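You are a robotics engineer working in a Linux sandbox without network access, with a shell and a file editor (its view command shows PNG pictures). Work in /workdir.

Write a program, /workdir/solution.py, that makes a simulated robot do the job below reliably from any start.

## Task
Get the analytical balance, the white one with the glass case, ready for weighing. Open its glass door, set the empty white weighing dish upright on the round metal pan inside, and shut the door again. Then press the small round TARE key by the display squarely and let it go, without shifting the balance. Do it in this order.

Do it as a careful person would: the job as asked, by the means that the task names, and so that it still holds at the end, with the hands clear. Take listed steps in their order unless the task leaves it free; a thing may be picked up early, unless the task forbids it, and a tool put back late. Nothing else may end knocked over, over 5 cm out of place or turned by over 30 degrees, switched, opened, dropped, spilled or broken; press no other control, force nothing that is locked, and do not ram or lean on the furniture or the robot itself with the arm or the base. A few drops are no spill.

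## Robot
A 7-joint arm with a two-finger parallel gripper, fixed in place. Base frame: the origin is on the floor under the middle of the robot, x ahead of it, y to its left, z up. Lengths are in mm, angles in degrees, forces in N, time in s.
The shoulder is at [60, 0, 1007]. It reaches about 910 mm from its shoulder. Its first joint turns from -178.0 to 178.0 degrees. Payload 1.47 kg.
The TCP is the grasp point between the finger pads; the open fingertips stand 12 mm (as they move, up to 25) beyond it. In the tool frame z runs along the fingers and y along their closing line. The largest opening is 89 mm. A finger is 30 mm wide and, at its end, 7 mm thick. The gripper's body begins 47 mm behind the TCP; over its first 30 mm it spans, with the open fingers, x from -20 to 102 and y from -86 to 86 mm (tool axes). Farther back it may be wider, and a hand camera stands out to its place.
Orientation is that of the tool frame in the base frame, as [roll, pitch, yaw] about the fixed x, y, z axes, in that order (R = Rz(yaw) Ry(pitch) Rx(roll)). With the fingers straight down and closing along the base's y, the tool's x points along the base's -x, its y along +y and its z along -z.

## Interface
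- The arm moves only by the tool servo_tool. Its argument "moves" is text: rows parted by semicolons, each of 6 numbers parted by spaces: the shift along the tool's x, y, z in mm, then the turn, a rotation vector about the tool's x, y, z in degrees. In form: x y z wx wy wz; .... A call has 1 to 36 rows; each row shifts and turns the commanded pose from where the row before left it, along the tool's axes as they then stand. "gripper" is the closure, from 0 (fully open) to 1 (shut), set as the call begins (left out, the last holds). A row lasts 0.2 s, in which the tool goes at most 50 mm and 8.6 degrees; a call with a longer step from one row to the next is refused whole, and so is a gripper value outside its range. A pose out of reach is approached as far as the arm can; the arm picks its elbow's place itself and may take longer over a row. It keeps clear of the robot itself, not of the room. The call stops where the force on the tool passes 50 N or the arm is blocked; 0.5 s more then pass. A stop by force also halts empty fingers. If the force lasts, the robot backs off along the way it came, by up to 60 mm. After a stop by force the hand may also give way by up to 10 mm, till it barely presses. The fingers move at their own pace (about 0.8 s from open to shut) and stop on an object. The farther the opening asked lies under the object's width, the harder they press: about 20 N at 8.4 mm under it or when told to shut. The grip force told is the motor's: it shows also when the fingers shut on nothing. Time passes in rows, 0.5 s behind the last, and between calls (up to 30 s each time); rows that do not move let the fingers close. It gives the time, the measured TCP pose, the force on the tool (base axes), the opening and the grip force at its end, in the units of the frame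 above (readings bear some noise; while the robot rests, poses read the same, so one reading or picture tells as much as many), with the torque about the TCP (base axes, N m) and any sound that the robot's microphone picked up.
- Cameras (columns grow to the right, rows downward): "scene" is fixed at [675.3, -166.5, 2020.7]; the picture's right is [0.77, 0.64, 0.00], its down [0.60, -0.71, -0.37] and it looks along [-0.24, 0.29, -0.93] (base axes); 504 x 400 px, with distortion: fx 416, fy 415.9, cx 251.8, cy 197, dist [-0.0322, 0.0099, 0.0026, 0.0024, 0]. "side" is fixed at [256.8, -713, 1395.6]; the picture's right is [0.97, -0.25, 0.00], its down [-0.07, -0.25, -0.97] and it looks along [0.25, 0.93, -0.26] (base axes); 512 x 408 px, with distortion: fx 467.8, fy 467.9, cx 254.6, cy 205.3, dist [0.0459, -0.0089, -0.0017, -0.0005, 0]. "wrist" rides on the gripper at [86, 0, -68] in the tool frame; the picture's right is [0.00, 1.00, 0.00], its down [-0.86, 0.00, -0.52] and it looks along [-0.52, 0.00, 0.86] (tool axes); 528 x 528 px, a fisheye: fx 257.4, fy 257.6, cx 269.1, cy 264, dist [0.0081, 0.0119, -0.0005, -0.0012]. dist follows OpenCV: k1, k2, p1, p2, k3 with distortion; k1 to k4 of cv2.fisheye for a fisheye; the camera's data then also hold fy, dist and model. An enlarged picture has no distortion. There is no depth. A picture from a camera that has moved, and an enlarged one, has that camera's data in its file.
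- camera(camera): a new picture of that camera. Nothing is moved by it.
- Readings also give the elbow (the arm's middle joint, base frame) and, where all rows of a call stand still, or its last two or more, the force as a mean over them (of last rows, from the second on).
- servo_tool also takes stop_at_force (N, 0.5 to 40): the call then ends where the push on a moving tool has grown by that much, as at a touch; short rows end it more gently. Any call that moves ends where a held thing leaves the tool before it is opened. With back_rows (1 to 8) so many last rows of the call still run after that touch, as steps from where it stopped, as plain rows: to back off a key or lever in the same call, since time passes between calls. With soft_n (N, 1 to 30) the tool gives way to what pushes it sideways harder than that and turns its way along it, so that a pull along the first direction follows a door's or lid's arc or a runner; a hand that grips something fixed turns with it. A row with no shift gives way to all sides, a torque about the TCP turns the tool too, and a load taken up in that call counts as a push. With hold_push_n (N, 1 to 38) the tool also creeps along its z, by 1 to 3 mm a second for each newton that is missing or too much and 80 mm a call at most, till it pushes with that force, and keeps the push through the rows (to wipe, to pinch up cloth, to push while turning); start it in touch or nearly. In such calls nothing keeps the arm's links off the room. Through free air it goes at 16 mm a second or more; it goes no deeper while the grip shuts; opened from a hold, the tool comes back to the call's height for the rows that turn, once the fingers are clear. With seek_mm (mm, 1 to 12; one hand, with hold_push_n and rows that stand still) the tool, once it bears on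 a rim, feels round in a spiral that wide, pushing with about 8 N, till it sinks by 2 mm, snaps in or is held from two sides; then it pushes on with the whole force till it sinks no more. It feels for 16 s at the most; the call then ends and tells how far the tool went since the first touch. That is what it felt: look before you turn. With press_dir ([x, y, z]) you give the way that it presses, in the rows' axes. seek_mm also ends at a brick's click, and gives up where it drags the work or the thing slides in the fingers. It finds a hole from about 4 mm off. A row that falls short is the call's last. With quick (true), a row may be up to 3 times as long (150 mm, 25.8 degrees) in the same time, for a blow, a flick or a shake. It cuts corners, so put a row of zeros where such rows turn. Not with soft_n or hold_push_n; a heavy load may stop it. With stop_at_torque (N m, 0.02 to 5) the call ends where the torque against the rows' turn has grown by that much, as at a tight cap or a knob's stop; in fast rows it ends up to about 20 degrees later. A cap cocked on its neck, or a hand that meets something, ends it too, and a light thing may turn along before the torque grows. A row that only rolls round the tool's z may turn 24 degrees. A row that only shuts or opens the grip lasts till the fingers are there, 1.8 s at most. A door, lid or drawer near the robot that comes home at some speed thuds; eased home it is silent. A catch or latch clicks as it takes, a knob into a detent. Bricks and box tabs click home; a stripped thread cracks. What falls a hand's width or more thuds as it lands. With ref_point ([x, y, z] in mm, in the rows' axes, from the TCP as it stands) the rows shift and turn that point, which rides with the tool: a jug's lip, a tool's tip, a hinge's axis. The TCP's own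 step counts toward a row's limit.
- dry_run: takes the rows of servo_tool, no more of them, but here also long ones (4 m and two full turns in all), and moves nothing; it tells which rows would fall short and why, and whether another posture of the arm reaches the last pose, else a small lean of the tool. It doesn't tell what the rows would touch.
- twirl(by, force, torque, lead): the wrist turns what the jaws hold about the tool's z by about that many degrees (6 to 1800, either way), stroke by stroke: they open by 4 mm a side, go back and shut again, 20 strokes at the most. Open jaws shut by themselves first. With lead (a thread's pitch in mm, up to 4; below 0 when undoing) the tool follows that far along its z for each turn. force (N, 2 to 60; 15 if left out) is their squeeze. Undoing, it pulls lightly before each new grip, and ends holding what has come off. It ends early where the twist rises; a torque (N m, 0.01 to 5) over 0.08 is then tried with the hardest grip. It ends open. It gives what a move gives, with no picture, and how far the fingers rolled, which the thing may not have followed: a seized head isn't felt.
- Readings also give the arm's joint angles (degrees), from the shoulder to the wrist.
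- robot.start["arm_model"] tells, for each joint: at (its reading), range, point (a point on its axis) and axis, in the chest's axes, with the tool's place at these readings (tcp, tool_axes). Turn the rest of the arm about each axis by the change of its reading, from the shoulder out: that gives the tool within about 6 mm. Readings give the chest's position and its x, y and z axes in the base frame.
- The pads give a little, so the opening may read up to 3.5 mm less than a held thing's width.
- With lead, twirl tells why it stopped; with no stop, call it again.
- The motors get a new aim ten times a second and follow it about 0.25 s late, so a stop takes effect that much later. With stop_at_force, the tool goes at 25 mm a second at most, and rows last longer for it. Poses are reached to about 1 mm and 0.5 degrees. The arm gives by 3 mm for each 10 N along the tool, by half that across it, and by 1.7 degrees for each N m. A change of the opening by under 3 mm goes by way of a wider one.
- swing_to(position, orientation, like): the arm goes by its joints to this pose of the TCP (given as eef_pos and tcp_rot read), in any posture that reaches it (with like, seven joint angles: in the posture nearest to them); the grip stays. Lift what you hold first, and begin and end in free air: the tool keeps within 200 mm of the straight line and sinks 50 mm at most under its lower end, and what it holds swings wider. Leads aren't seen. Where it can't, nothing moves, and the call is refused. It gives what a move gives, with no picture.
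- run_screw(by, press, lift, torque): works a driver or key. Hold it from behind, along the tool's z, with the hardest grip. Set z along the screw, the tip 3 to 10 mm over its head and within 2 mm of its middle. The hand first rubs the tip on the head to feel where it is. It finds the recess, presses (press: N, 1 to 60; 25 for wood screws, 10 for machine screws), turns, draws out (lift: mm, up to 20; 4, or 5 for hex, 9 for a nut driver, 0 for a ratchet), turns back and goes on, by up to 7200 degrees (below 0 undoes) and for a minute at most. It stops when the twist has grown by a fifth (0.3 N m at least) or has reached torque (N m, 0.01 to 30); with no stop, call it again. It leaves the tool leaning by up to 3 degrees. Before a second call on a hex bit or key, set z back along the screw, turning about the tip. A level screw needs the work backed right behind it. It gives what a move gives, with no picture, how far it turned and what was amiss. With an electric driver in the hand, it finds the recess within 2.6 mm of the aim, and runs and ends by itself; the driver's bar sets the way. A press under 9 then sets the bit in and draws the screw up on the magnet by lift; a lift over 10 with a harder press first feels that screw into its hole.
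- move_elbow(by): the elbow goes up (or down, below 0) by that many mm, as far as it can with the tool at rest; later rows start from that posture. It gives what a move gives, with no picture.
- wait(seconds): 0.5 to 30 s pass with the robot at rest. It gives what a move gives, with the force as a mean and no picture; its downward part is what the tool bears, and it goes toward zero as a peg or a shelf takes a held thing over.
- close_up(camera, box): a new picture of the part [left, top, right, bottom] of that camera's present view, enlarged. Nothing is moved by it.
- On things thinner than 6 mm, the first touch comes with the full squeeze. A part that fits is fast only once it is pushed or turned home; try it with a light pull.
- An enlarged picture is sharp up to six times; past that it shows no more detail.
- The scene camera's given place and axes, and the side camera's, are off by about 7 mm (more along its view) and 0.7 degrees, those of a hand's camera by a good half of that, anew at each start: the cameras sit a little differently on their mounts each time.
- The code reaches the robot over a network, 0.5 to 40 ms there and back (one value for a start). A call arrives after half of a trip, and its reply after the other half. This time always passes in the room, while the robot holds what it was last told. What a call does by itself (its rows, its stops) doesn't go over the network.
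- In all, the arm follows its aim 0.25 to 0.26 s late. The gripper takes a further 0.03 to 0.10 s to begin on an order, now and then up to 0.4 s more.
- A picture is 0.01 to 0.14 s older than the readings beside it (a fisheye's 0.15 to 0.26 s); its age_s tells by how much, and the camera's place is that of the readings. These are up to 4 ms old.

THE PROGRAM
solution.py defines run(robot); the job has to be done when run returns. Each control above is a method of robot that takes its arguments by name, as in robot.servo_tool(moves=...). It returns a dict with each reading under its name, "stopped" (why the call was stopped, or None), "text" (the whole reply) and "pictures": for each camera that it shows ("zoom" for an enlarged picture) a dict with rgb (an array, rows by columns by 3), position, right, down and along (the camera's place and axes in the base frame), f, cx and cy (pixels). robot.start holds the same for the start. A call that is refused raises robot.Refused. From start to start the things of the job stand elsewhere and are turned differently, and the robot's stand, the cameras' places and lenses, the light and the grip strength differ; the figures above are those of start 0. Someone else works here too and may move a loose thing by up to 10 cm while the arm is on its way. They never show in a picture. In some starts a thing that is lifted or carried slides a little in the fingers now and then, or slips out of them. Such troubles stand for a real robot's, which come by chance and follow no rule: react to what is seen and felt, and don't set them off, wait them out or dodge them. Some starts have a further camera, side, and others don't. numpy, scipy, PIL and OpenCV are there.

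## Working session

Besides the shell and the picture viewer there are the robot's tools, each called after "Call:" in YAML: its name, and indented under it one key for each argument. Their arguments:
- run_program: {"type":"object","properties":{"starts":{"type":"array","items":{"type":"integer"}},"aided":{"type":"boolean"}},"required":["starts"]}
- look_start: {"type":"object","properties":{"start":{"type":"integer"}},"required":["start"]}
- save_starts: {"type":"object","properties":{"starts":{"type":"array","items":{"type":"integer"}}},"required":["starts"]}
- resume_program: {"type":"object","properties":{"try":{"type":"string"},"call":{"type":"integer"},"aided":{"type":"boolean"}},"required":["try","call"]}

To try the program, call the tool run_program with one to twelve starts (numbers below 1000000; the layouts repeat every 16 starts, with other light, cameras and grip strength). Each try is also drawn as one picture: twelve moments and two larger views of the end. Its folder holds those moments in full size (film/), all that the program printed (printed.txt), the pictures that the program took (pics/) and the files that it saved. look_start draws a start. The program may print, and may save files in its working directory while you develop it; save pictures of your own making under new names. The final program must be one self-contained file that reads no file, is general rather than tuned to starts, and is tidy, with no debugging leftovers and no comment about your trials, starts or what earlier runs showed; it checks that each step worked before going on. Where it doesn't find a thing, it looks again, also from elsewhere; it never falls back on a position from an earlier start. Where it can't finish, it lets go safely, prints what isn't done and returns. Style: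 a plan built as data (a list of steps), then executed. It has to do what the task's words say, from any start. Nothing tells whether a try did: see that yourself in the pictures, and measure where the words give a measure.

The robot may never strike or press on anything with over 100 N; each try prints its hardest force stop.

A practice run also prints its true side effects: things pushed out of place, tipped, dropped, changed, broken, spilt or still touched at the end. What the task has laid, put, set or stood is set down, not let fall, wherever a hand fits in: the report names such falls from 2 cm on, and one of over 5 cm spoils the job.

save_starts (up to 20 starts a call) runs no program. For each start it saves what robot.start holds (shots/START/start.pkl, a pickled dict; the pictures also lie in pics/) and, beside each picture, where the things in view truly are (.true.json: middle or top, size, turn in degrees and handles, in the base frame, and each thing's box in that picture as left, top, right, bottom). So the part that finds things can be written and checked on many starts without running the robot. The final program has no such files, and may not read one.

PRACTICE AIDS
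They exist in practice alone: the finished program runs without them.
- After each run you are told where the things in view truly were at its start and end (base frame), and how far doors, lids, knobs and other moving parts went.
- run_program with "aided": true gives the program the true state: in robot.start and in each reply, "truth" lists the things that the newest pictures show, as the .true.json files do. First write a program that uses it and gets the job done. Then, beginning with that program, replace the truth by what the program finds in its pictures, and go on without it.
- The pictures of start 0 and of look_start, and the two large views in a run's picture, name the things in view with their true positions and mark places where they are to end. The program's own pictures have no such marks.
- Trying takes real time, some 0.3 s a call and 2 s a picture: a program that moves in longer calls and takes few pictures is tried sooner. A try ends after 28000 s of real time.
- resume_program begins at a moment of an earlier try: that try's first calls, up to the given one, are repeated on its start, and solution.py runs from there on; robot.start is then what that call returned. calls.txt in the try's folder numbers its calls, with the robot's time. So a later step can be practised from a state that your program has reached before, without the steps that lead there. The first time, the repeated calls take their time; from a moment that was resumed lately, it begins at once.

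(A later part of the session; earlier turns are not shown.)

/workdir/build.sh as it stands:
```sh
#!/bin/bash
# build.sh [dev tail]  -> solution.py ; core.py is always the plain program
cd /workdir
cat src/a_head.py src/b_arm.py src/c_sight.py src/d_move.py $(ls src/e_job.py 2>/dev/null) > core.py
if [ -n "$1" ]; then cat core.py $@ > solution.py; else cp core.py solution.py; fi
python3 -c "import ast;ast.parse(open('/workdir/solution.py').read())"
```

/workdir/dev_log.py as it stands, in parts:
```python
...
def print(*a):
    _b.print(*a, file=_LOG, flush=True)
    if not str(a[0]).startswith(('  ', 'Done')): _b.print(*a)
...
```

```bash
cd /workdir && cat src/e_job.py
```

```text
# ---------------------------------------------------------------- the job's poses and state

STANDBY = hand((-230, -60, 400), 0, 50)
HIGH_RIGHT = hand((-210, -190, 385), 15, 45)
FROM_RIGHT = hand((-200, -160, 260), 35, 38)
INSPECT = hand((-215, -30, 230), 0, 48)
SURVEY = (FROM_RIGHT, hand((-200, 50, 250), -35, 42), hand((-200, -40, 240), 0, 66), INSPECT)
HOVER = 145.0                                # a height that clears the dish and the beaker
LANES = (-152.0, -230.0)                     # along these the hand passes in front of the case


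def backed(T, rise):
    """The pose drawn back along the fingers till it is this much higher."""
    return T @ pose(rise / T[2, 2] * Z)


def hovering(T):
    return backed(T, max(0.0, HOVER - T[2, 3]))


def in_lane(T, lane):
    return pose(min(0.0, lane - T[0, 3]) * X) @ T


def holds_dish(arm):
    return DISH_OPENING + 2 < arm.opening < 2 * DISH_RADIUS + 4


class Job:
    """What is known of the scene. Its moves take poses in the balance's frame."""

    def __init__(self, robot):
        self.robot, self.arm = robot, Arm(robot)
        self.mount = np.eye(4)               # the wrist camera's offset from its stated place
        self.balance = None                  # the balance's frame, in the base frame
        self.door = 0.0                      # the door's opening angle
        self.beakers = []                    # frames of what may be a beaker, in the base frame
        self.held = None                     # the held dish's frame, in the tool's frame
        self.parking = None                  # the pose in which it was taken from the bench
        self.way_out = []                    # poses that lead the empty hand back to free air
        self.free_opening = WIDE             # the opening with which it goes that way
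        self.empty_look = self.loaded_look = None       # the display, before and with the dish

    def look(self, camera="wrist"):
        self.arm.settle()
        picture = self.robot.camera(camera=camera)["pictures"][camera]
        return View(picture, self.mount if camera == "wrist" else np.eye(4))

    def here(self):
        return inverse(self.balance) @ self.arm.aim

    def obstacles(self, door=None):
        leaf = self.balance @ door_turn(self.door if door is None else door)
        return ([Obstacle(self.balance, *box) for box in (BENCH_BOX, *BALANCE_BOXES)]
                + [Obstacle(self.balance @ PANEL, *PANEL_BOX)]
                + [Obstacle(leaf, *box) for box in DOOR_BOXES]
                + [Obstacle(beaker @ pose(turn=angle * Z), *BEAKER_SLAB)
                   for beaker in self.beakers for angle in (0, 60, 120)])

    def route(self, poses, door=None):
        obstacles = self.obstacles(door)
        return [(self.balance @ T, obstacles) for T in poses]

    def room(self, poses, bench=True):
        """The least gap between the hand, with what it holds, and anything else along a way."""
        steps = [self.balance @ T for T in densify(poses, 10, 4)]
        obstacles = self.obstacles()[0 if bench else 1:]
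        return hand_gap(steps, hand_spheres(self.arm.opening, self.held), obstacles)

    def way_to(self, goal):
        """The first clear way for the hand: straight, round the front of the case, or higher."""
        here, ways = self.here(), []
        for a, b in ((here, goal), (hovering(here), hovering(goal))):
            detours = [()]
            for lane in LANES:
                start, end = in_lane(a, lane), in_lane(b, lane)
                detours += [(end,), (start,), (start, end)]
            ways += [[a, *detour, b, goal] for detour in detours]
        rooms = np.minimum([self.room([here, *way]) for way in ways], 15)
        if rooms.max() < min(0, self.room([here, here]) - 1):
            raise Trouble("there is no clear way for the hand")
        return ways[np.argmax(rooms > rooms.max() - 1)]

    def prepare(self, route, later=()):
        self.arm.make_room(self.obstacles(), route, later)

    def go(self, poses, pace=BRISK):
        for T in poses:
            if not np.allclose(self.here(), T, atol=0.01):
                self.arm.move([self.balance @ T], pace)

    def travel(self, goal, later=(), pace=BRISK):
        """Goes to the goal by a clear way, with the elbow set for it and for the later poses."""
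        way = self.way_to(goal)
        self.prepare(self.route(way), self.route(later))
        self.go(way, pace)

    def withdraw(self):
        while self.way_out:
            self.go(self.way_out[:1], GENTLE)
            del self.way_out[0]

    def let_go(self):
        """Puts a held dish back on the bench, opens the hand and takes it out to free air."""
        arm = self.arm
        arm.settle()
        if self.held is not None:
            if holds_dish(arm):
                self.travel(raised(self.parking, LIFT), pace=GENTLE)
                arm.try_move([self.balance @ self.parking], WARY)
                arm.grip(WIDE)
            self.held = None
            self.go([hovering(self.here())], GENTLE)
        arm.grip(self.free_opening)
        self.withdraw()
        if self.balance is not None:
            self.travel(STANDBY)

    def watch_balance(self, view):
        """Makes sure that the balance is where it was; if it is not, notes where it is now."""
        balance, (support,) = fit_balance([view], self.balance, (5, 5, 0.3, 2), (5, 3, 2))
        if support < SURE:
            balance, support = spot_balance(view, self.balance[2, 3])
        if support < SURE:
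            raise Trouble("the balance is not seen")
        corners = [(-180, -100, 60), (-180, 100, 60), (0, 0, PAN_TOP)]
        if abs(apply(balance, corners) - apply(self.balance, corners)).max() > 3:
            self.balance = balance
            raise Trouble("the balance is no longer where it was")


# ---------------------------------------------------------------- finding the balance

def find_balance(job):
    """Looks through the cameras as they are, then with the arm turned to either side."""
    arm, pictures = job.arm, job.robot.start["pictures"]
    views = [View(picture) for picture in pictures.values()]
    arm.move([raised(arm.aim, max(0.0, BENCH_GUESS + 420 - arm.aim[2, 3]))], BRISK)
    for heading in (-50, 0, 50, None):
        balance, support = best_of(spot_balance(view, BENCH_GUESS) for view in views)
        if support >= SURE:
            job.balance = balance
            return
        if heading is not None:
            arm.turn_base(heading)
            views = [job.look(camera) for camera in pictures]
    raise Trouble("no camera shows the balance's display")


def survey_balance(job):
    """Views from several sides fix both the balance's frame and the wrist camera's mount."""
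    job.arm.grip(WIDE)
    job.arm.roll_toward(job.balance @ STANDBY)
    job.travel(STANDBY)
    views = [job.look()]
    balance, support = spot_balance(views[0], job.balance[2, 3])
    if support < SURE:
        find_balance(job)
        raise Trouble("the balance is not where it was first seen")
    job.balance = balance
    job.prepare(job.route(SURVEY))
    for T in SURVEY:
        job.go([T])
        views.append(job.look())
    balance, support = fit_balance(views, balance, (10, 10, 10, 3), (14, 9, 5, 3, 2, 2),
                                   mount_spread=(5, 5, 7, 0.5, 0.5, 0.5))
    if np.sort(support)[1] < SURE:
        raise Trouble("the views of the balance do not agree")
    job.balance, job.mount = balance, views[0].mount
    job.empty_look = display_look(views[-1], balance)
    angle, support = spot_door(views, balance)
    job.door = angle if angle > 2 * DOOR_LATCHED and support >= SURE else 0.0


# ---------------------------------------------------------------- the door

DOOR_HOME, DOOR_AJAR, DOOR_WIDE = -1.5, 42.0, 98.0      # the handle serves between the first two
DOOR_LATCHED = 1.0                           # a door that is seen at a smaller angle is shut
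GIVE = 0.15                                  # mm that the arm yields for each newton


def to_handle(angle):
    """Poses that lead from above to a grip on the handle, with the door at this angle."""
    way = (hand((-170, -75, 385), 0.8 * angle, 48), hand((-160, -75, 292), 0, 55),
           hand((-122, -75, 292), 0, 55))
    return [door_turn(angle) @ T for T in way]


def to_edge(angle):
    """Poses that bring the fingers down astride the door's top edge.

    The hand keeps its heading there, so the arm need not follow the door round toward its mast.
    """
    spot = pose(apply(door_turn(angle), DOOR_EDGE), 20 * Z)
    return [spot @ hand((-5.7, 0, height), 0, 45) for height in (46, 13)]


# A way to have the door: its poses, the opening on the way, the one while it is led, the range in
# which the opening must then read, and the angle by which the door trails the hand.
Hold = namedtuple("Hold", "poses loose tight reads play")
HANDLE_HOLD = Hold(to_handle, 34, 0, (4, 14), 0.0)
EDGE_HOLD = Hold(to_edge, 50, 23, (19, 28), 1.2)


def lead_door(job, hold, goal):
    """Takes the door, leads it round its hinge to the goal angle and lets it go.

    Between stretches the hand gives way to what the hinge does not take. The last stretch is slow
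    and ends at a touch; it is taken up once more if that comes early.
    """
    arm, angle, relief = job.arm, job.door, np.zeros(3)
    sense = np.sign(goal - angle)
    end = goal + sense * hold.play
    free = max(abs(end - angle) - 4.5, 0)
    stops = [*(angle + sense * np.linspace(0, free, int(np.ceil(free / 12)) + 1))[1:], end]

    def having(angle):
        return job.balance @ pose(door_turn(angle)[:3, :3] @ relief) @ hold.poses(angle)[-1]

    def way_out(angle):
        return hold.poses(angle)[-2::-1]

    *way_in, grasp = hold.poses(angle)
    job.travel(STANDBY)
    job.watch_balance(job.look())
    job.prepare(job.route(way_in)
                + [(having(stop), job.obstacles(stop)) for stop in (angle, *stops)]
                + job.route([*way_out(end), STANDBY], goal))
    arm.grip(hold.loose)
    job.go(way_in)
    job.way_out, job.free_opening = way_out(angle), hold.loose
    arm.settle()
    job.go([grasp], WARY)
    arm.settle()
    unloaded = arm.force
    arm.grip(hold.tight)
    for stop in (*stops, end):
        if not hold.reads[0] < arm.opening < hold.reads[1]:
            raise Trouble(f"the fingers are {arm.opening:.0f} mm apart, so not on the door")
        load = (job.balance @ door_turn(angle))[:3, :3].T @ (arm.force - unloaded)
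        if np.linalg.norm(load) > 15:
            raise Trouble(f"the door resists with {np.linalg.norm(load):.0f} N")
        relief += GIVE * load * (0, 1, 1) * (abs(load) > 2)
        angles = np.linspace(angle, stop, 28 if stop == end else 8)
        guard = {"stop_at_force": 3.5} if stop == end else {}
        why = arm.run_rows([having(step) for step in angles[1:]], **guard)
        angle = min(angles, key=lambda step: np.linalg.norm(having(step) - arm.aim))
        job.door, job.way_out = max(0.0, angle - sense * hold.play), way_out(angle)
        if why and not guard:
            raise Trouble(f"the door's swing was cut short: {why}")
        if guard and abs(end - angle) < 1.8:
            break
    arm.grip(hold.loose)
    job.withdraw()
    job.go([STANDBY])


def open_door(job):
    if job.door < DOOR_AJAR - 5:
        lead_door(job, HANDLE_HOLD, DOOR_AJAR)
    lead_door(job, EDGE_HOLD, DOOR_WIDE)


def shut_door(job):
    if job.door > DOOR_AJAR + 5:
        lead_door(job, EDGE_HOLD, DOOR_AJAR)
    lead_door(job, HANDLE_HOLD, DOOR_HOME)


def see_door(job):
    """Looks at the handle from two sides, and goes by what it sees if that is not as expected."""
    views = []
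    for T in (STANDBY, HIGH_RIGHT):
        job.travel(T)
        views.append(job.look())
    job.watch_balance(views[0])
    angle, support = spot_door(views, job.balance, job.door - 3, job.door + 3)
    if support < 0.5:
        angle, support = spot_door(views, job.balance)
    if support < 0.5:
        raise Trouble("the door's handle is not seen")
    if angle < DOOR_LATCHED:
        job.door = 0.0
    elif job.door < DOOR_LATCHED or abs(angle - job.door) > 1:
        job.door = angle


def check_open(job):
    see_door(job)
    if job.door < DOOR_WIDE - 4:
        raise Trouble(f"the door is open by only {job.door:.0f} degrees")


def check_shut(job):
    see_door(job)
    if job.door > 0:
        raise Trouble(f"the door is still open by {job.door:.0f} degrees")


# ---------------------------------------------------------------- the dish

DISH_OPENING, GRIP_HEIGHT = 70.0, 26.0       # the opening asked; the TCP over the dish's foot
BEST_DIP, LEAST_DIP = 50.0, 40.0             # of the fingers, as they carry it into the case
LIFT = 34.0                                  # takes the fingertips clear of the rim

# The way of the dish's foot, low over what lies under it: from beside the panel, across that and
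# the sill, to over the pan.
CARRY = ((-142, -175, 90), (-142, -45, 90), (-109, -5, 100), (-60, 0, 100), (0, 0, 98))

# Where the dish is sought: the hand's poses for looking, the heights and the limits in x and y of
# the place, and how it may lie there.
Search = namedtuple("Search", "lookouts heights xs ys spread")
ON_BENCH = (0,), (-250, 300), (-800, 800), STANDING
ON_BALANCE = range(52, 90, 6), (-190, 60), (-90, 90), ASKEW
SEARCHES = (Search((HIGH_RIGHT, hand((-230, -160, 300), -25, 50)), *ON_BENCH),
            Search((FROM_RIGHT, INSPECT, STANDBY), *ON_BALANCE),
            Search((hand((-200, -330, 260), -20, 50), hand((-120, -300, 260), 10, 35)), *ON_BENCH),
            Search((hand((-230, -60, 400), 35, 40), STANDBY), *ON_BENCH))


def seek_dish(job):
    """Finds the dish's frame, and any beaker, looking from more places till it does."""
    for search in SEARCHES:
        views = []
        for lookout in search.lookouts:
            job.travel(lookout)
            views.append(job.look())
        if not job.beakers or search is SEARCHES[0]:
            beakers = spot_round(views, BEAKER_RINGS, job.balance, *ON_BENCH[1:], count=5)
            job.beakers = [beaker for beaker, support in beakers if support >= 0.6]
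        fits = [fit for height in search.heights for fit in spot_round(
            views, DISH_RINGS, raised(job.balance, height), search.xs, search.ys, search.spread)]
        fits = [fit for fit in fits if fit[1] >= CERTAIN and is_pale(views, fit[0])]
        if fits:
            return best_of(fits)[0]
    raise Trouble("the dish is not seen")


def see_dish_near(job, dish):
    """Looks at the dish anew from where the hand is; it may have been moved."""
    view = job.look()
    stayed, support = fit_round([view], DISH_RINGS, dish)
    if support >= SURE:
        return stayed
    moved, rival = best_of(spot_round([view], DISH_RINGS, dish, (-130, 130), (-130, 130)))
    if rival >= SURE:
        return moved
    if support < 0.5:
        raise Trouble("the dish is no longer where it was")
    return stayed


def stands_on_pan(job, dish):
    local = inverse(job.balance) @ dish
    return (np.linalg.norm(local[:2, 3]) < PAN_RADIUS - DISH_FOOT - 7
            and abs(local[2, 3] - PAN_TOP) < 4 and local[2, 2] > np.cos(np.radians(8)))


def carrying(held, foot):
    """The hand's pose, heading into the case, that has the held dish's foot just on this place."""
    dip = np.degrees(np.arcsin(-held[2, 2]))
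    T = hand((0, 0, 0), 0, np.clip(dip, LEAST_DIP, BEST_DIP))
    dish = T @ held
    return pose(foot - dish[:3, 3] + DISH_FOOT * np.linalg.norm(dish[:2, 2]) * Z) @ T


def best_grip(job, dish):
    """The hand's pose in the dish's frame that leaves most room to the hand and the arm."""
    options = []
    for yaw, dip in product(range(-70, 91, 10), range(0, 71, 10)):
        grip = hand(GRIP_HEIGHT * Z, yaw, dip)
        grasp = inverse(job.balance) @ dish @ grip
        if not 28 < np.degrees(np.arcsin(-grasp[2, 2])) < 62:
            continue
        room = job.room([hovering(grasp), grasp], bench=False)
        if room > 0:
            merit = min(room, 30) - 0.1 * abs(yaw + 10) - abs(dip - BEST_DIP) * min(room, 20) / 10
            options.append((merit, grip, grasp))
    for _, grip, grasp in sorted(options, key=lambda option: -option[0]):
        with suppress(Trouble):
            route = job.route([*job.way_to(hovering(grasp)), grasp])
            if job.arm.best_swivel(job.obstacles(), route)[0] > 10:
                return grip
    raise Trouble("there is no room for the hand at the dish")


def reach_for_dish(job, dish):
    """Brings the open fingers down on either side of the rim, looking at it on the way.

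    Gives where the dish was last seen, and whether the fingers are now at it.
    """
    grip = best_grip(job, dish)

    def grasp():
        return inverse(job.balance) @ dish @ grip

    way = job.way_to(hovering(grasp()))
    job.prepare(job.route([*way, grasp()]),
                job.route([carrying(inverse(grip), foot) for foot in rest_of_carry(grasp())]))
    job.go(way[:-2])
    job.go(way[-2:], GENTLE)
    job.way_out = [hovering(grasp())]
    for slack, lift, pace in ((10, LIFT, GENTLE), (4, 0, WARY), (4, None, None)):
        aimed, dish = dish, see_dish_near(job, dish)
        if np.linalg.norm(dish[:3, 3] - aimed[:3, 3]) > slack:
            job.withdraw()
            return dish, False
        if pace:
            job.go([backed(grasp(), lift)], pace)
    return dish, True


def pick_dish(job, dish):
    arm = job.arm
    for _ in range(4):
        dish, at_it = reach_for_dish(job, dish)
        if at_it:
            break
    else:
        raise Trouble("the dish does not stay where it is seen")
    arm.grip(DISH_OPENING)
    if not holds_dish(arm):
        raise Trouble(f"the fingers are {arm.opening:.0f} mm apart, so not on the dish")
    job.held, job.way_out = inverse(arm.pose) @ dish, []
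    on_bench = job.here()[2, 3] < 2 * GRIP_HEIGHT
    if on_bench or job.parking is None:
        job.parking = job.here()
    job.go([raised(job.here(), LIFT if on_bench else LIFT / 2)], GENTLE)


def see_dish_in_hand(job):
    """Looks at how the dish sits between the fingers; it may have slid."""
    view, fits = job.look(), []
    if not holds_dish(job.arm):
        raise Trouble("the dish has left the fingers")
    for ahead, up in product((0, 10, -10), (0, -8, 8)):
        guess = raised(job.arm.pose @ pose(ahead * Z) @ job.held, up)
        fits.append(fit_round([view], DISH_RINGS, guess, (5, 5, 5, 5, 5), (20, 10, 5, 2)))
        if fits[-1][1] >= SURE:
            break
    dish, support = best_of(fits)
    if support < 0.4:
        raise Trouble("the dish does not show between the fingers")
    job.held = inverse(job.arm.pose) @ dish


def rest_of_carry(T):
    """The part of the dish's way that lies ahead of a hand at this pose."""
    x, y, _ = T[:3, 3]
    return CARRY if abs(y) > 102 else CARRY[2:] if x < HINGE[0] else CARRY[-1:]


def place_dish(job):
    arm, feet = job.arm, rest_of_carry(job.here())

    def way():
        return [carrying(job.held, foot) for foot in feet]

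    job.travel(way()[0], way()[1:], GENTLE)
    if len(feet) > 1:
        see_dish_in_hand(job)
        job.prepare(job.route(way()))
        if job.room(way()) < 0:
            raise Trouble("the dish sits too far askew in the fingers to enter the case")
        arm.move([job.balance @ T for T in way()[:-1]], SMOOTH)
        job.go(way()[-1:], WARY)
    see_dish_in_hand(job)
    down = carrying(job.held, PAN_TOP * Z)
    job.go([raised(down, 10)], WARY)
    arm.settle()
    arm.try_move([job.balance @ raised(down, -1)], FEELING)
    if not holds_dish(arm):
        raise Trouble("the dish has left the fingers")
    job.held = None
    job.way_out = [backed(job.here(), LIFT), in_lane(raised(job.here(), LIFT), LANES[0])]
    arm.grip(WIDE)
    job.withdraw()


def load_dish(job):
    job.free_opening = WIDE
    job.arm.grip(WIDE)
    dish = seek_dish(job)
    if not stands_on_pan(job, dish):
        pick_dish(job, dish)
        place_dish(job)


def check_loaded(job):
    job.travel(INSPECT)
    view = job.look()
    pan = raised(job.balance, PAN_TOP)
    dish, support = best_of(spot_round([view], DISH_RINGS, pan, (-50, 50), (-50, 50)))
    if support < SURE or not stands_on_pan(job, dish):
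        raise Trouble("the dish is not seen standing in the middle of the pan")
    job.loaded_look = display_look(view, job.balance)


# ---------------------------------------------------------------- the TARE key

FINGERTIP = 25.0                             # beyond the TCP, with the fingers shut


def over_key(gap):
    """The pose with the shut fingers square to the key, their tips this far from it."""
    return hand(apply(PANEL, KEY + (FINGERTIP + gap) * Z), 0, 90 + turn_of(PANEL)[1])


def press_tare(job):
    arm = job.arm
    job.travel(INSPECT)
    job.watch_balance(job.look())
    job.prepare(job.route([over_key(45), over_key(0), over_key(45), INSPECT]))
    arm.grip(0)
    job.go([over_key(45)])
    job.way_out, job.free_opening = [over_key(45)], 0.0
    arm.settle()
    job.go([over_key(5)], WARY)
    arm.settle()
    press, back = np.linspace(4, -8, 10), (0, 8)
    arm.run_rows([job.balance @ over_key(gap) for gap in (*press, *back)],
                 stop_at_force=4.0, back_rows=len(back))
    job.withdraw()
    job.go([INSPECT])
    arm.grip(WIDE)


def check_tared(job):
    look = display_look(job.look(), job.balance)
    if not np.nanmean((look - job.empty_look) ** 2) < np.nanmean((look - job.loaded_look) ** 2):
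        raise Trouble("the display has not gone back to zero")


def stand_back(job):
    job.travel(STANDBY)


# ---------------------------------------------------------------- the plan

Step = namedtuple("Step", "name actions tries")

PLAN = [
    Step("find the balance", (find_balance,), 2),
    Step("measure where the balance stands", (survey_balance,), 3),
    Step("open the glass door", (open_door, check_open), 4),
    Step("set the dish on the pan", (load_dish, check_loaded), 6),
    Step("shut the glass door", (shut_door, check_shut), 4),
    Step("press TARE", (press_tare, check_tared), 3),
    Step("take the hand clear", (stand_back,), 2),
]


def attempt(job, name, actions):
    """Runs the actions and tells whether they all worked out; prints why if they did not."""
    try:
        for action in actions:
            action(job)
    except (Trouble, job.robot.Refused) as trouble:
        print(f"Could not {name}: {trouble}.")
        return False
    return True


def carry_out(job, step):
    for _ in range(step.tries):
        if attempt(job, step.name, step.actions):
            return True
        if not any(attempt(job, "back away", [Job.let_go]) for _ in range(3)):
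            break
    return False


def run(robot):
    job = Job(robot)
    for number, step in enumerate(PLAN):
        if not carry_out(job, step):
            print("Not done:", "; ".join(left.name for left in PLAN[number:]) + ".")
            return
        print(f"Done: {step.name}.")
```

```bash
cd /workdir && ./build.sh dev_log.py && cat dev_log.py && export OMP_NUM_THREADS=1 && nproc && (time python3 fake.py 0 16) 2>&1 | tail -30
```

```text
# ======== development logging (not part of the program)
import builtins as _b
_LOG = open('log.txt', 'w')
def print(*a):
    _b.print(*a, file=_LOG, flush=True)
    if not str(a[0]).startswith(('  ', 'Done')): _b.print(*a)
import time as _time
np.set_printoptions(precision=1, suppress=True, linewidth=200)
_S = {'truth': {}, 'n': 0}
class _Spy:
    def __init__(s, robot):
        s.r = robot; s.start = robot.start; s.Refused = robot.Refused; s.keep(robot.start)
    def keep(s, reply):
        for t in reply.get('truth', []): _S['truth'][t['name']] = t
    def __getattr__(s, name):
        def call(**kw):
            _S['n'] += 1
            try: reply = getattr(s.r, name)(**kw)
            except s.Refused as e:
                print('   #%d REFUSED' % _S['n'], name, e, kw if name != 'servo_tool' else ''); raise
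            s.keep(reply)
            if 'eef_pos' in reply:
                known = ('t:', 'eef_pos', 'tcp_rot', 'force', 'moment', 'opening', 'gripper_force', 'joint angles', 'elbow', 'chest', 'mean force', 'joints allow')
                extra = [l for l in reply['text'].split('\n') if l and not l.startswith(known)]
                job = _S.get('job'); F = np.array(reply.get('mean force', reply['force']))
                if extra or reply['stopped'] or np.linalg.norm(F) > 6 or _S.get('verbose'):
                    B = job.balance if job and job.balance is not None else np.eye(4)
                    print('   #%d %s t%.0f at' % (_S['n'], name, reply['t']), apply(inverse(B), reply['eef_pos']), 'F', B[:3, :3].T @ F, 'open', reply['opening'], [e.replace(': the force on the tool changed by as much as was asked; the commanded pose now lies on the row\'s line, as far along as the tool got', ' (force)') for e in extra] or reply['stopped'] or '')
            return reply
        return call
def _wrap(name, show):
    f = globals()[name]
    def g(*a, **k):
        out = f(*a, **k); show(out, *a); return out
    globals()[name] = g
def _true_balance():
    p = _S['truth'].get('analytical balance pan')
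    return None if p is None else pose((p['top'][0], p['top'][1], 900), p['yaw'] * Z)
def _show_balance(out, views, *a):
    B = _true_balance()
    if len(a) > 3 or (a[1][2] < 1 and (out[1][0] < 0.8 or abs(out[0] - a[0]).max() > 1)):
        D = inverse(B if B is not None else a[0]) @ out[0]
        print('   #%d balance' % _S['n'], 'err' if B is not None else 'moved', np.round(D[:3, 3], 2), '%.2f' % turn_of(D)[2], np.round(out[1], 2).tolist(), views[0].mount[:3, 3] if len(a) > 3 else '')
def _desc(T, s, rings):
    name = 'weighing dish' if rings is DISH_RINGS else ([k for k in _S['truth'] if 'beaker' in k] + [''])[0]
    t = _S['truth'].get(name); B = _S['job'].balance
    err = '' if t is None else ' err %.1f' % np.linalg.norm((apply(T, rings[0][0] / 2 * Z) - t['centre'])) + (' T%s' % t['tilt'] if t.get('tilt') else '')
    return '%s t%.0f s%.2f%s' % (apply(inverse(B), T[:3, 3]), np.degrees(np.arccos(min(1, T[2, 2]))), s, err)
def _show_round(out, views, rings, *a):
    if not _S.get('inspot'): print('   #%d fit' % _S['n'], _desc(*out, rings))
_sr = spot_round
def spot_round(views, rings, *a, **k):
    _S['inspot'] = 1; out = sorted(_sr(views, rings, *a, **k), key=lambda f: -f[1]); _S['inspot'] = 0
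    print('   #%d %s' % (_S['n'], 'dish' if rings is DISH_RINGS else 'beaker'), _desc(*out[0], rings), 'next', ['%.2f' % s for _, s in out[1:2]]); return out
_wrap('fit_balance', _show_balance); _wrap('fit_round', _show_round)
_wrap('spot_door', lambda out, *a: print('   #%d door %.1f support %.2f true' % (_S['n'], *out), _S['truth'].get('analytical balance door', {}).get('now')))
_wrap('best_grip', lambda out, *a: print('   grip yaw %.0f pitch %.0f' % (np.degrees(np.arctan2(out[1, 2], out[0, 2])), np.degrees(np.arcsin(-out[2, 2])))))
_mr = Arm.make_room
def _make_room(self, *a):
    n = _S['n']; _mr(self, *a); e = self.chain.ease_along(self.joints[None], self.aim, a[1])[0][0]
    if e < 25: print('   #%d ease %.0f after %d swings' % (_S['n'], e, _S['n'] - n), self.joints.round())
Arm.make_room = _make_room
_ji = Job.__init__
def _init(self, robot): _ji(self, robot); _S['job'] = self
Job.__init__ = _init
_run = run
def run(robot):
    t = _time.time(); _run(_Spy(robot)); print('real %.0f s' % (_time.time() - t))
_wrap('is_pale', lambda out, views, dish: out or print('   not pale', apply(inverse(_S['job'].balance), dish[:3, 3])))
1
  File "/workdir/fake.py", line 65, in one
    try: f(job)
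         ~^^^^^
  File "/workdir/core.py", line 1112, in load_dish
    dish = seek_dish(job)
  File "/workdir/core.py", line 962, in seek_dish
    fits = [fit for fit in fits if fit[1] >= CERTAIN and is_pale(views, fit[0])]
                                                         ~~~~~~~^^^^^^^^^^^^^^^
  File "/workdir/core.py", line 512, in is_pale
    insides = [view.flatten(dish @ pose(DISH_HEIGHT / 2 * Z), span, span)[0] for view in views]
               ^^^^^^^^^^^^
AttributeError: 'V' object has no attribute 'flatten'
"""

The above exception was the direct cause of the following exception:

Traceback (most recent call last):
  File "/workdir/fake.py", line 71, in <module>
    print('\n'.join(Pool(2).map(one,range(int(sys.argv[1]),int(sys.argv[2])))))
                    ~~~~~~~~~~~^^^^^^^^^^^^^^^^^^^^^^^^^^^^^^^^^^^^^^^^^^^^^^
AttributeError: 'V' object has no attribute 'flatten'

real	0m32.583s
user	0m57.409s
sys	0m0.313s
```

```bash
cd /workdir && cat fake.py && python3 -c "import os; print(os.cpu_count(), len(os.sched_getaffinity(0)))"; cat t_rec2.py
```

```text
"""kinematic stand-in for the robot, with vision stubbed by the truth: checks the planner only"""
import core, pickle, sys, time
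from core import *
from topdown import truth
np.set_printoptions(precision=0,suppress=True,linewidth=200)
class Fake:
    class Refused(Exception): pass
    def __init__(s,st):
        s.start=st; s.ch=Chain(st); s.q=np.array(st['joint angles']); s.op=89; s.T=s.ch.forward(s.q[None])[0][0]; s.job=None; s.worst={}; s.tag=''; s.calls=0; s.hs=0; s.swings=0
    def rep(s):
        T=s.ch.forward(s.q[None])[0][0]; s.calls+=1
        return {'eef_pos':T[:3,3],'tcp_rot':Rotation.from_matrix(T[:3,:3]).as_euler('xyz',degrees=True),'joint angles':s.q,'force':[0,0,0],'opening':s.op,'stopped':None,'text':''}
    def log(s):
        j=s.job
        if j is None or j.balance is None: return
        L=inverse(j.balance)@s.T; ang=None
        if 'door' in s.tag and s.op<24:
            ang=min(np.arange(0,100,1.),key=lambda a:np.linalg.norm(apply(door_turn(a),[-122,-75,292] if s.op==8 else [-88,-34,359])-L[:3,3])) if len(j.way_out) else None
        O=j.obstacles(ang)
        e=s.ch.ease(s.q[None],s.T,O)[0]
        O=[o for o in O[1:] if not(('door' in s.tag) and (o.low==DOOR_BOXES[1][0] or (o.low==DOOR_BOXES[0][0] and s.op<51)))]
        if 'tare' in s.tag: O=[o for o in O if o.low!=PANEL_BOX[0]]
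        h=hand_gap([s.T],hand_spheres(s.op),O)
        w=s.worst.setdefault(s.tag,[999,999]); w[0]=min(w[0],e); w[1]=min(w[1],h)
    def wait(s,seconds): return s.rep()
    def camera(s,camera): return {'pictures':{camera:None}}
    def swing_to(s,position,orientation,like):
        s.swings+=1; s.hs+=s.job.held is not None; T=pose(position); T[:3,:3]=Rotation.from_euler('xyz',orientation,degrees=True).as_matrix(); s.T=T
        s.q=s.ch.reach(np.array([like]),T,5)[0]; s.log(); return s.rep()
    def servo_tool(s,moves,gripper=None,**kw):
        if gripper is not None:
            s.op=89*(1-gripper)
            if gripper==1 and 'door' in s.tag: s.op=8
            if abs(s.op-DISH_OPENING)<.1: s.op=78
        for r in moves.split(';'):
            v=np.array(r.split(),float); assert np.linalg.norm(v[:3])<=50 and np.linalg.norm(v[3:])<=8.6
            s.T=s.T@pose(v[:3],v[3:]); s.q=s.ch.reach(s.q[None],s.T,3)[0]; s.log()
        return s.rep()
BEAK={2:(-153,-380),5:(-82,-506),0:(-82,-526),1:(-82,-472),11:(-49,-381),12:(-149,-380),13:(-47,-381),14:(-82,-425),3:(-22,-381),4:(-78,-484),6:(40,-380),7:(-80,-529),8:(-82,-533),9:(26,-381),10:(-80,-514),15:(-80,-450)}
def one(s,local=None,shift=(0,0),only=None):
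    st=pickle.load(open(f'shots/{s}/start.pkl','rb')); B,T=truth(s); B=raised(B,900)
    dish=B@pose((*(apply(inverse(B),T['weighing dish']['centre'])[:2]+shift),0)) if local is None else B@local
    beak=[B@pose((*BEAK[s],0))]
    r=Fake(st); job=r.job=Job(r)
    class V:
        mount=np.eye(4)
        def __init__(s,*a): pass
    core.View=V; core.spot_balance=lambda v,b:(B,1); core.fit_balance=lambda v,*a,**k:(B,np.ones(len(v))); core.display_look=lambda *a:np.array([1. if r.tag=='check_loaded' else 0])
    core.spot_door=lambda *a:(job.door,1)
    def spot(views,rings,ground,*a,**k):
        if rings is BEAKER_RINGS: return [(b,1) for b in beak]
        if r.tag=='check_loaded': return [(raised(B,74),1)]
        return [(dish,1 if (ground[2,3]>920)==(dish[2,3]>920) else 0)]
    core.spot_round=spot; core.fit_round=lambda views,rings,d,*a:(d,1)
    grips=[]
    def bg(*a):
        g=_bg(*a); grips.append('yaw %.0f p%.0f'%(np.degrees(np.arctan2(g[1,2],g[0,2])),np.degrees(np.arcsin(-g[2,2])))); return g
    core.best_grip=bg
    def pl(job): r.tag='place'; _pl(job)
    core.place_dish=pl
    t=time.time(); out=''
    for step in PLAN[:only]:
        for f in step.actions:
            r.tag=f.__name__
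            try: f(job)
            except Trouble as e: return '%2d TROUBLE %s %s %s'%(s,r.tag,e,grips)
    return '%2d '%s+' '.join('%s %d/%d'%(k.replace('_door','').replace('_dish','').replace('check_','c').replace('_balance',''),*v) for k,v in r.worst.items() if only is None or k in('load_dish','place'))+' %s calls %d swings %d held-swings %d'%(grips[0],r.calls,r.swings,r.hs)
_bg=core.best_grip; _pl=core.place_dish
if __name__=='__main__':
    from multiprocessing import Pool
    print('\n'.join(Pool(2).map(one,range(int(sys.argv[1]),int(sys.argv[2])))))
2 2
import fake,sys,core
from core import *
from multiprocessing import Pool
cases={'front':pose((-44,0,74),-11*Y),'frontR':pose((-40,-25,72),(8,-15,0)),'frontL':pose((-35,35,70),(-15,-15,0)),'side':pose((0,-35,74))}
def dbg(job,dish):
    out=[]
    for pitch in (60,50,40,30):
        row=[]
        for yaw in range(-40,41,10):
            grasp=inverse(job.balance)@dish@hand(GRIP_HEIGHT*Z,yaw,pitch); room=job.room([hovering(grasp),grasp],bench=False); e=''
            if room>-2:
                try: e='/%.0f'%job.arm.best_swivel(job.obstacles(),job.route([*job.way_to(hovering(grasp)),grasp]))[0]
                except Trouble: e='/x'
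            row.append('%7s'%('%.0f'%room+e))
        out.append('p%d '%pitch+''.join(row))
    raise Trouble('\n'+'\n'.join(out))
fake._bg=dbg
def f(a): return '%-9s'%a[0]+fake.one(a[1],cases[a[0]],only=4)
print('\n'.join(Pool(2).map(f,[(k,s) for k in cases for s in (3,11)])))
```

```bash
cd /workdir && sed -i 's/    core.spot_door=lambda \*a:(job.door,1)/    core.spot_door=lambda *a:(job.door,1); core.is_pale=lambda *a:True/' fake.py && export OMP_NUM_THREADS=1 && (time python3 fake.py 0 16) 2>&1 | tail -30
```

```text
 0 survey 49/29 open 76/11 copen 143/116 load 99/52 place 31/6 cloaded 57/27 shut 75/8 cshut 140/112 press_tare 64/7 stand_back 77/83 yaw -10 p50 calls 131 swings 7 held-swings 0
 1 survey 66/29 open 83/11 copen 127/116 load 61/40 place 33/6 cloaded 78/27 shut 79/8 cshut 130/112 press_tare 79/7 stand_back 108/83 yaw -10 p50 calls 127 swings 3 held-swings 0
 2 survey 44/29 open 36/11 copen 65/116 load 65/30 place 34/6 cloaded 77/27 shut 37/8 cshut 115/112 press_tare 79/7 stand_back 101/83 yaw -50 p50 calls 143 swings 19 held-swings 1
 3 survey 52/29 open 69/11 copen 126/116 load 39/29 place 33/6 cloaded 46/27 shut 69/8 cshut 143/112 press_tare 52/7 stand_back 67/83 yaw 70 p50 calls 133 swings 8 held-swings 1
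 4 survey 41/29 open 42/11 copen 74/116 load 54/51 place 33/6 cloaded 74/27 shut 79/8 cshut 105/112 press_tare 79/7 stand_back 97/83 yaw -10 p50 calls 148 swings 24 held-swings 0
 5 survey 52/29 open 49/11 copen 79/116 load 60/70 place 33/6 cloaded 67/27 shut 79/8 cshut 96/112 press_tare 79/7 stand_back 99/83 yaw -10 p50 calls 147 swings 23 held-swings 0
 6 survey 43/29 open 69/11 copen 153/116 load 92/45 place 33/6 cloaded 36/19 shut 78/8 cshut 123/112 press_tare 63/7 stand_back 76/83 yaw -10 p50 calls 135 swings 11 held-swings 0
 7 survey 49/29 open 67/11 copen 149/116 load 96/89 place 7/6 cloaded 43/27 shut 72/8 cshut 153/112 press_tare 56/7 stand_back 69/83 yaw -10 p50 calls 128 swings 4 held-swings 0
 8 survey 44/29 open 70/11 copen 134/116 load 96/31 place 33/6 cloaded 61/27 shut 79/8 cshut 148/112 press_tare 68/7 stand_back 80/83 yaw 60 p50 calls 135 swings 11 held-swings 0
 9 survey 44/29 open 80/11 copen 58/116 load 58/80 place 33/6 cloaded 64/27 shut 79/8 cshut 117/112 press_tare 78/7 stand_back 91/83 yaw -10 p50 calls 139 swings 15 held-swings 0
10 survey 51/29 open 83/11 copen 74/116 load 74/81 place 33/6 cloaded 61/27 shut 79/8 cshut 109/112 press_tare 76/7 stand_back 90/83 yaw -10 p50 calls 138 swings 14 held-swings 0
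11 survey 40/29 open 36/11 copen 84/116 load 71/46 place 33/6 cloaded 78/27 shut 37/8 cshut 114/112 press_tare 79/7 stand_back 97/83 yaw -10 p50 calls 152 swings 28 held-swings 10
12 survey 20/29 open 75/11 copen 87/116 load 57/31 place 33/6 cloaded 74/27 shut 41/8 cshut 109/112 press_tare 79/7 stand_back 97/83 yaw 30 p50 calls 150 swings 26 held-swings 11
13 survey 42/29 open 70/11 copen 76/116 load 76/71 place 33/6 cloaded 74/27 shut 40/8 cshut 109/112 press_tare 79/7 stand_back 97/83 yaw -10 p50 calls 152 swings 28 held-swings 13
14 survey 53/29 open 83/11 copen 45/116 load 45/42 place 33/6 cloaded 78/27 shut 79/8 cshut 76/112 press_tare 79/7 stand_back 103/83 yaw -10 p50 calls 139 swings 15 held-swings 0
15 survey 78/29 open 83/11 copen 131/116 load 96/38 place 33/6 cloaded 78/27 shut 79/8 cshut 127/112 press_tare 79/7 stand_back 96/83 yaw 20 p50 calls 127 swings 3 held-swings 0

real	2m40.247s
user	5m3.882s
sys	0m0.312s
```

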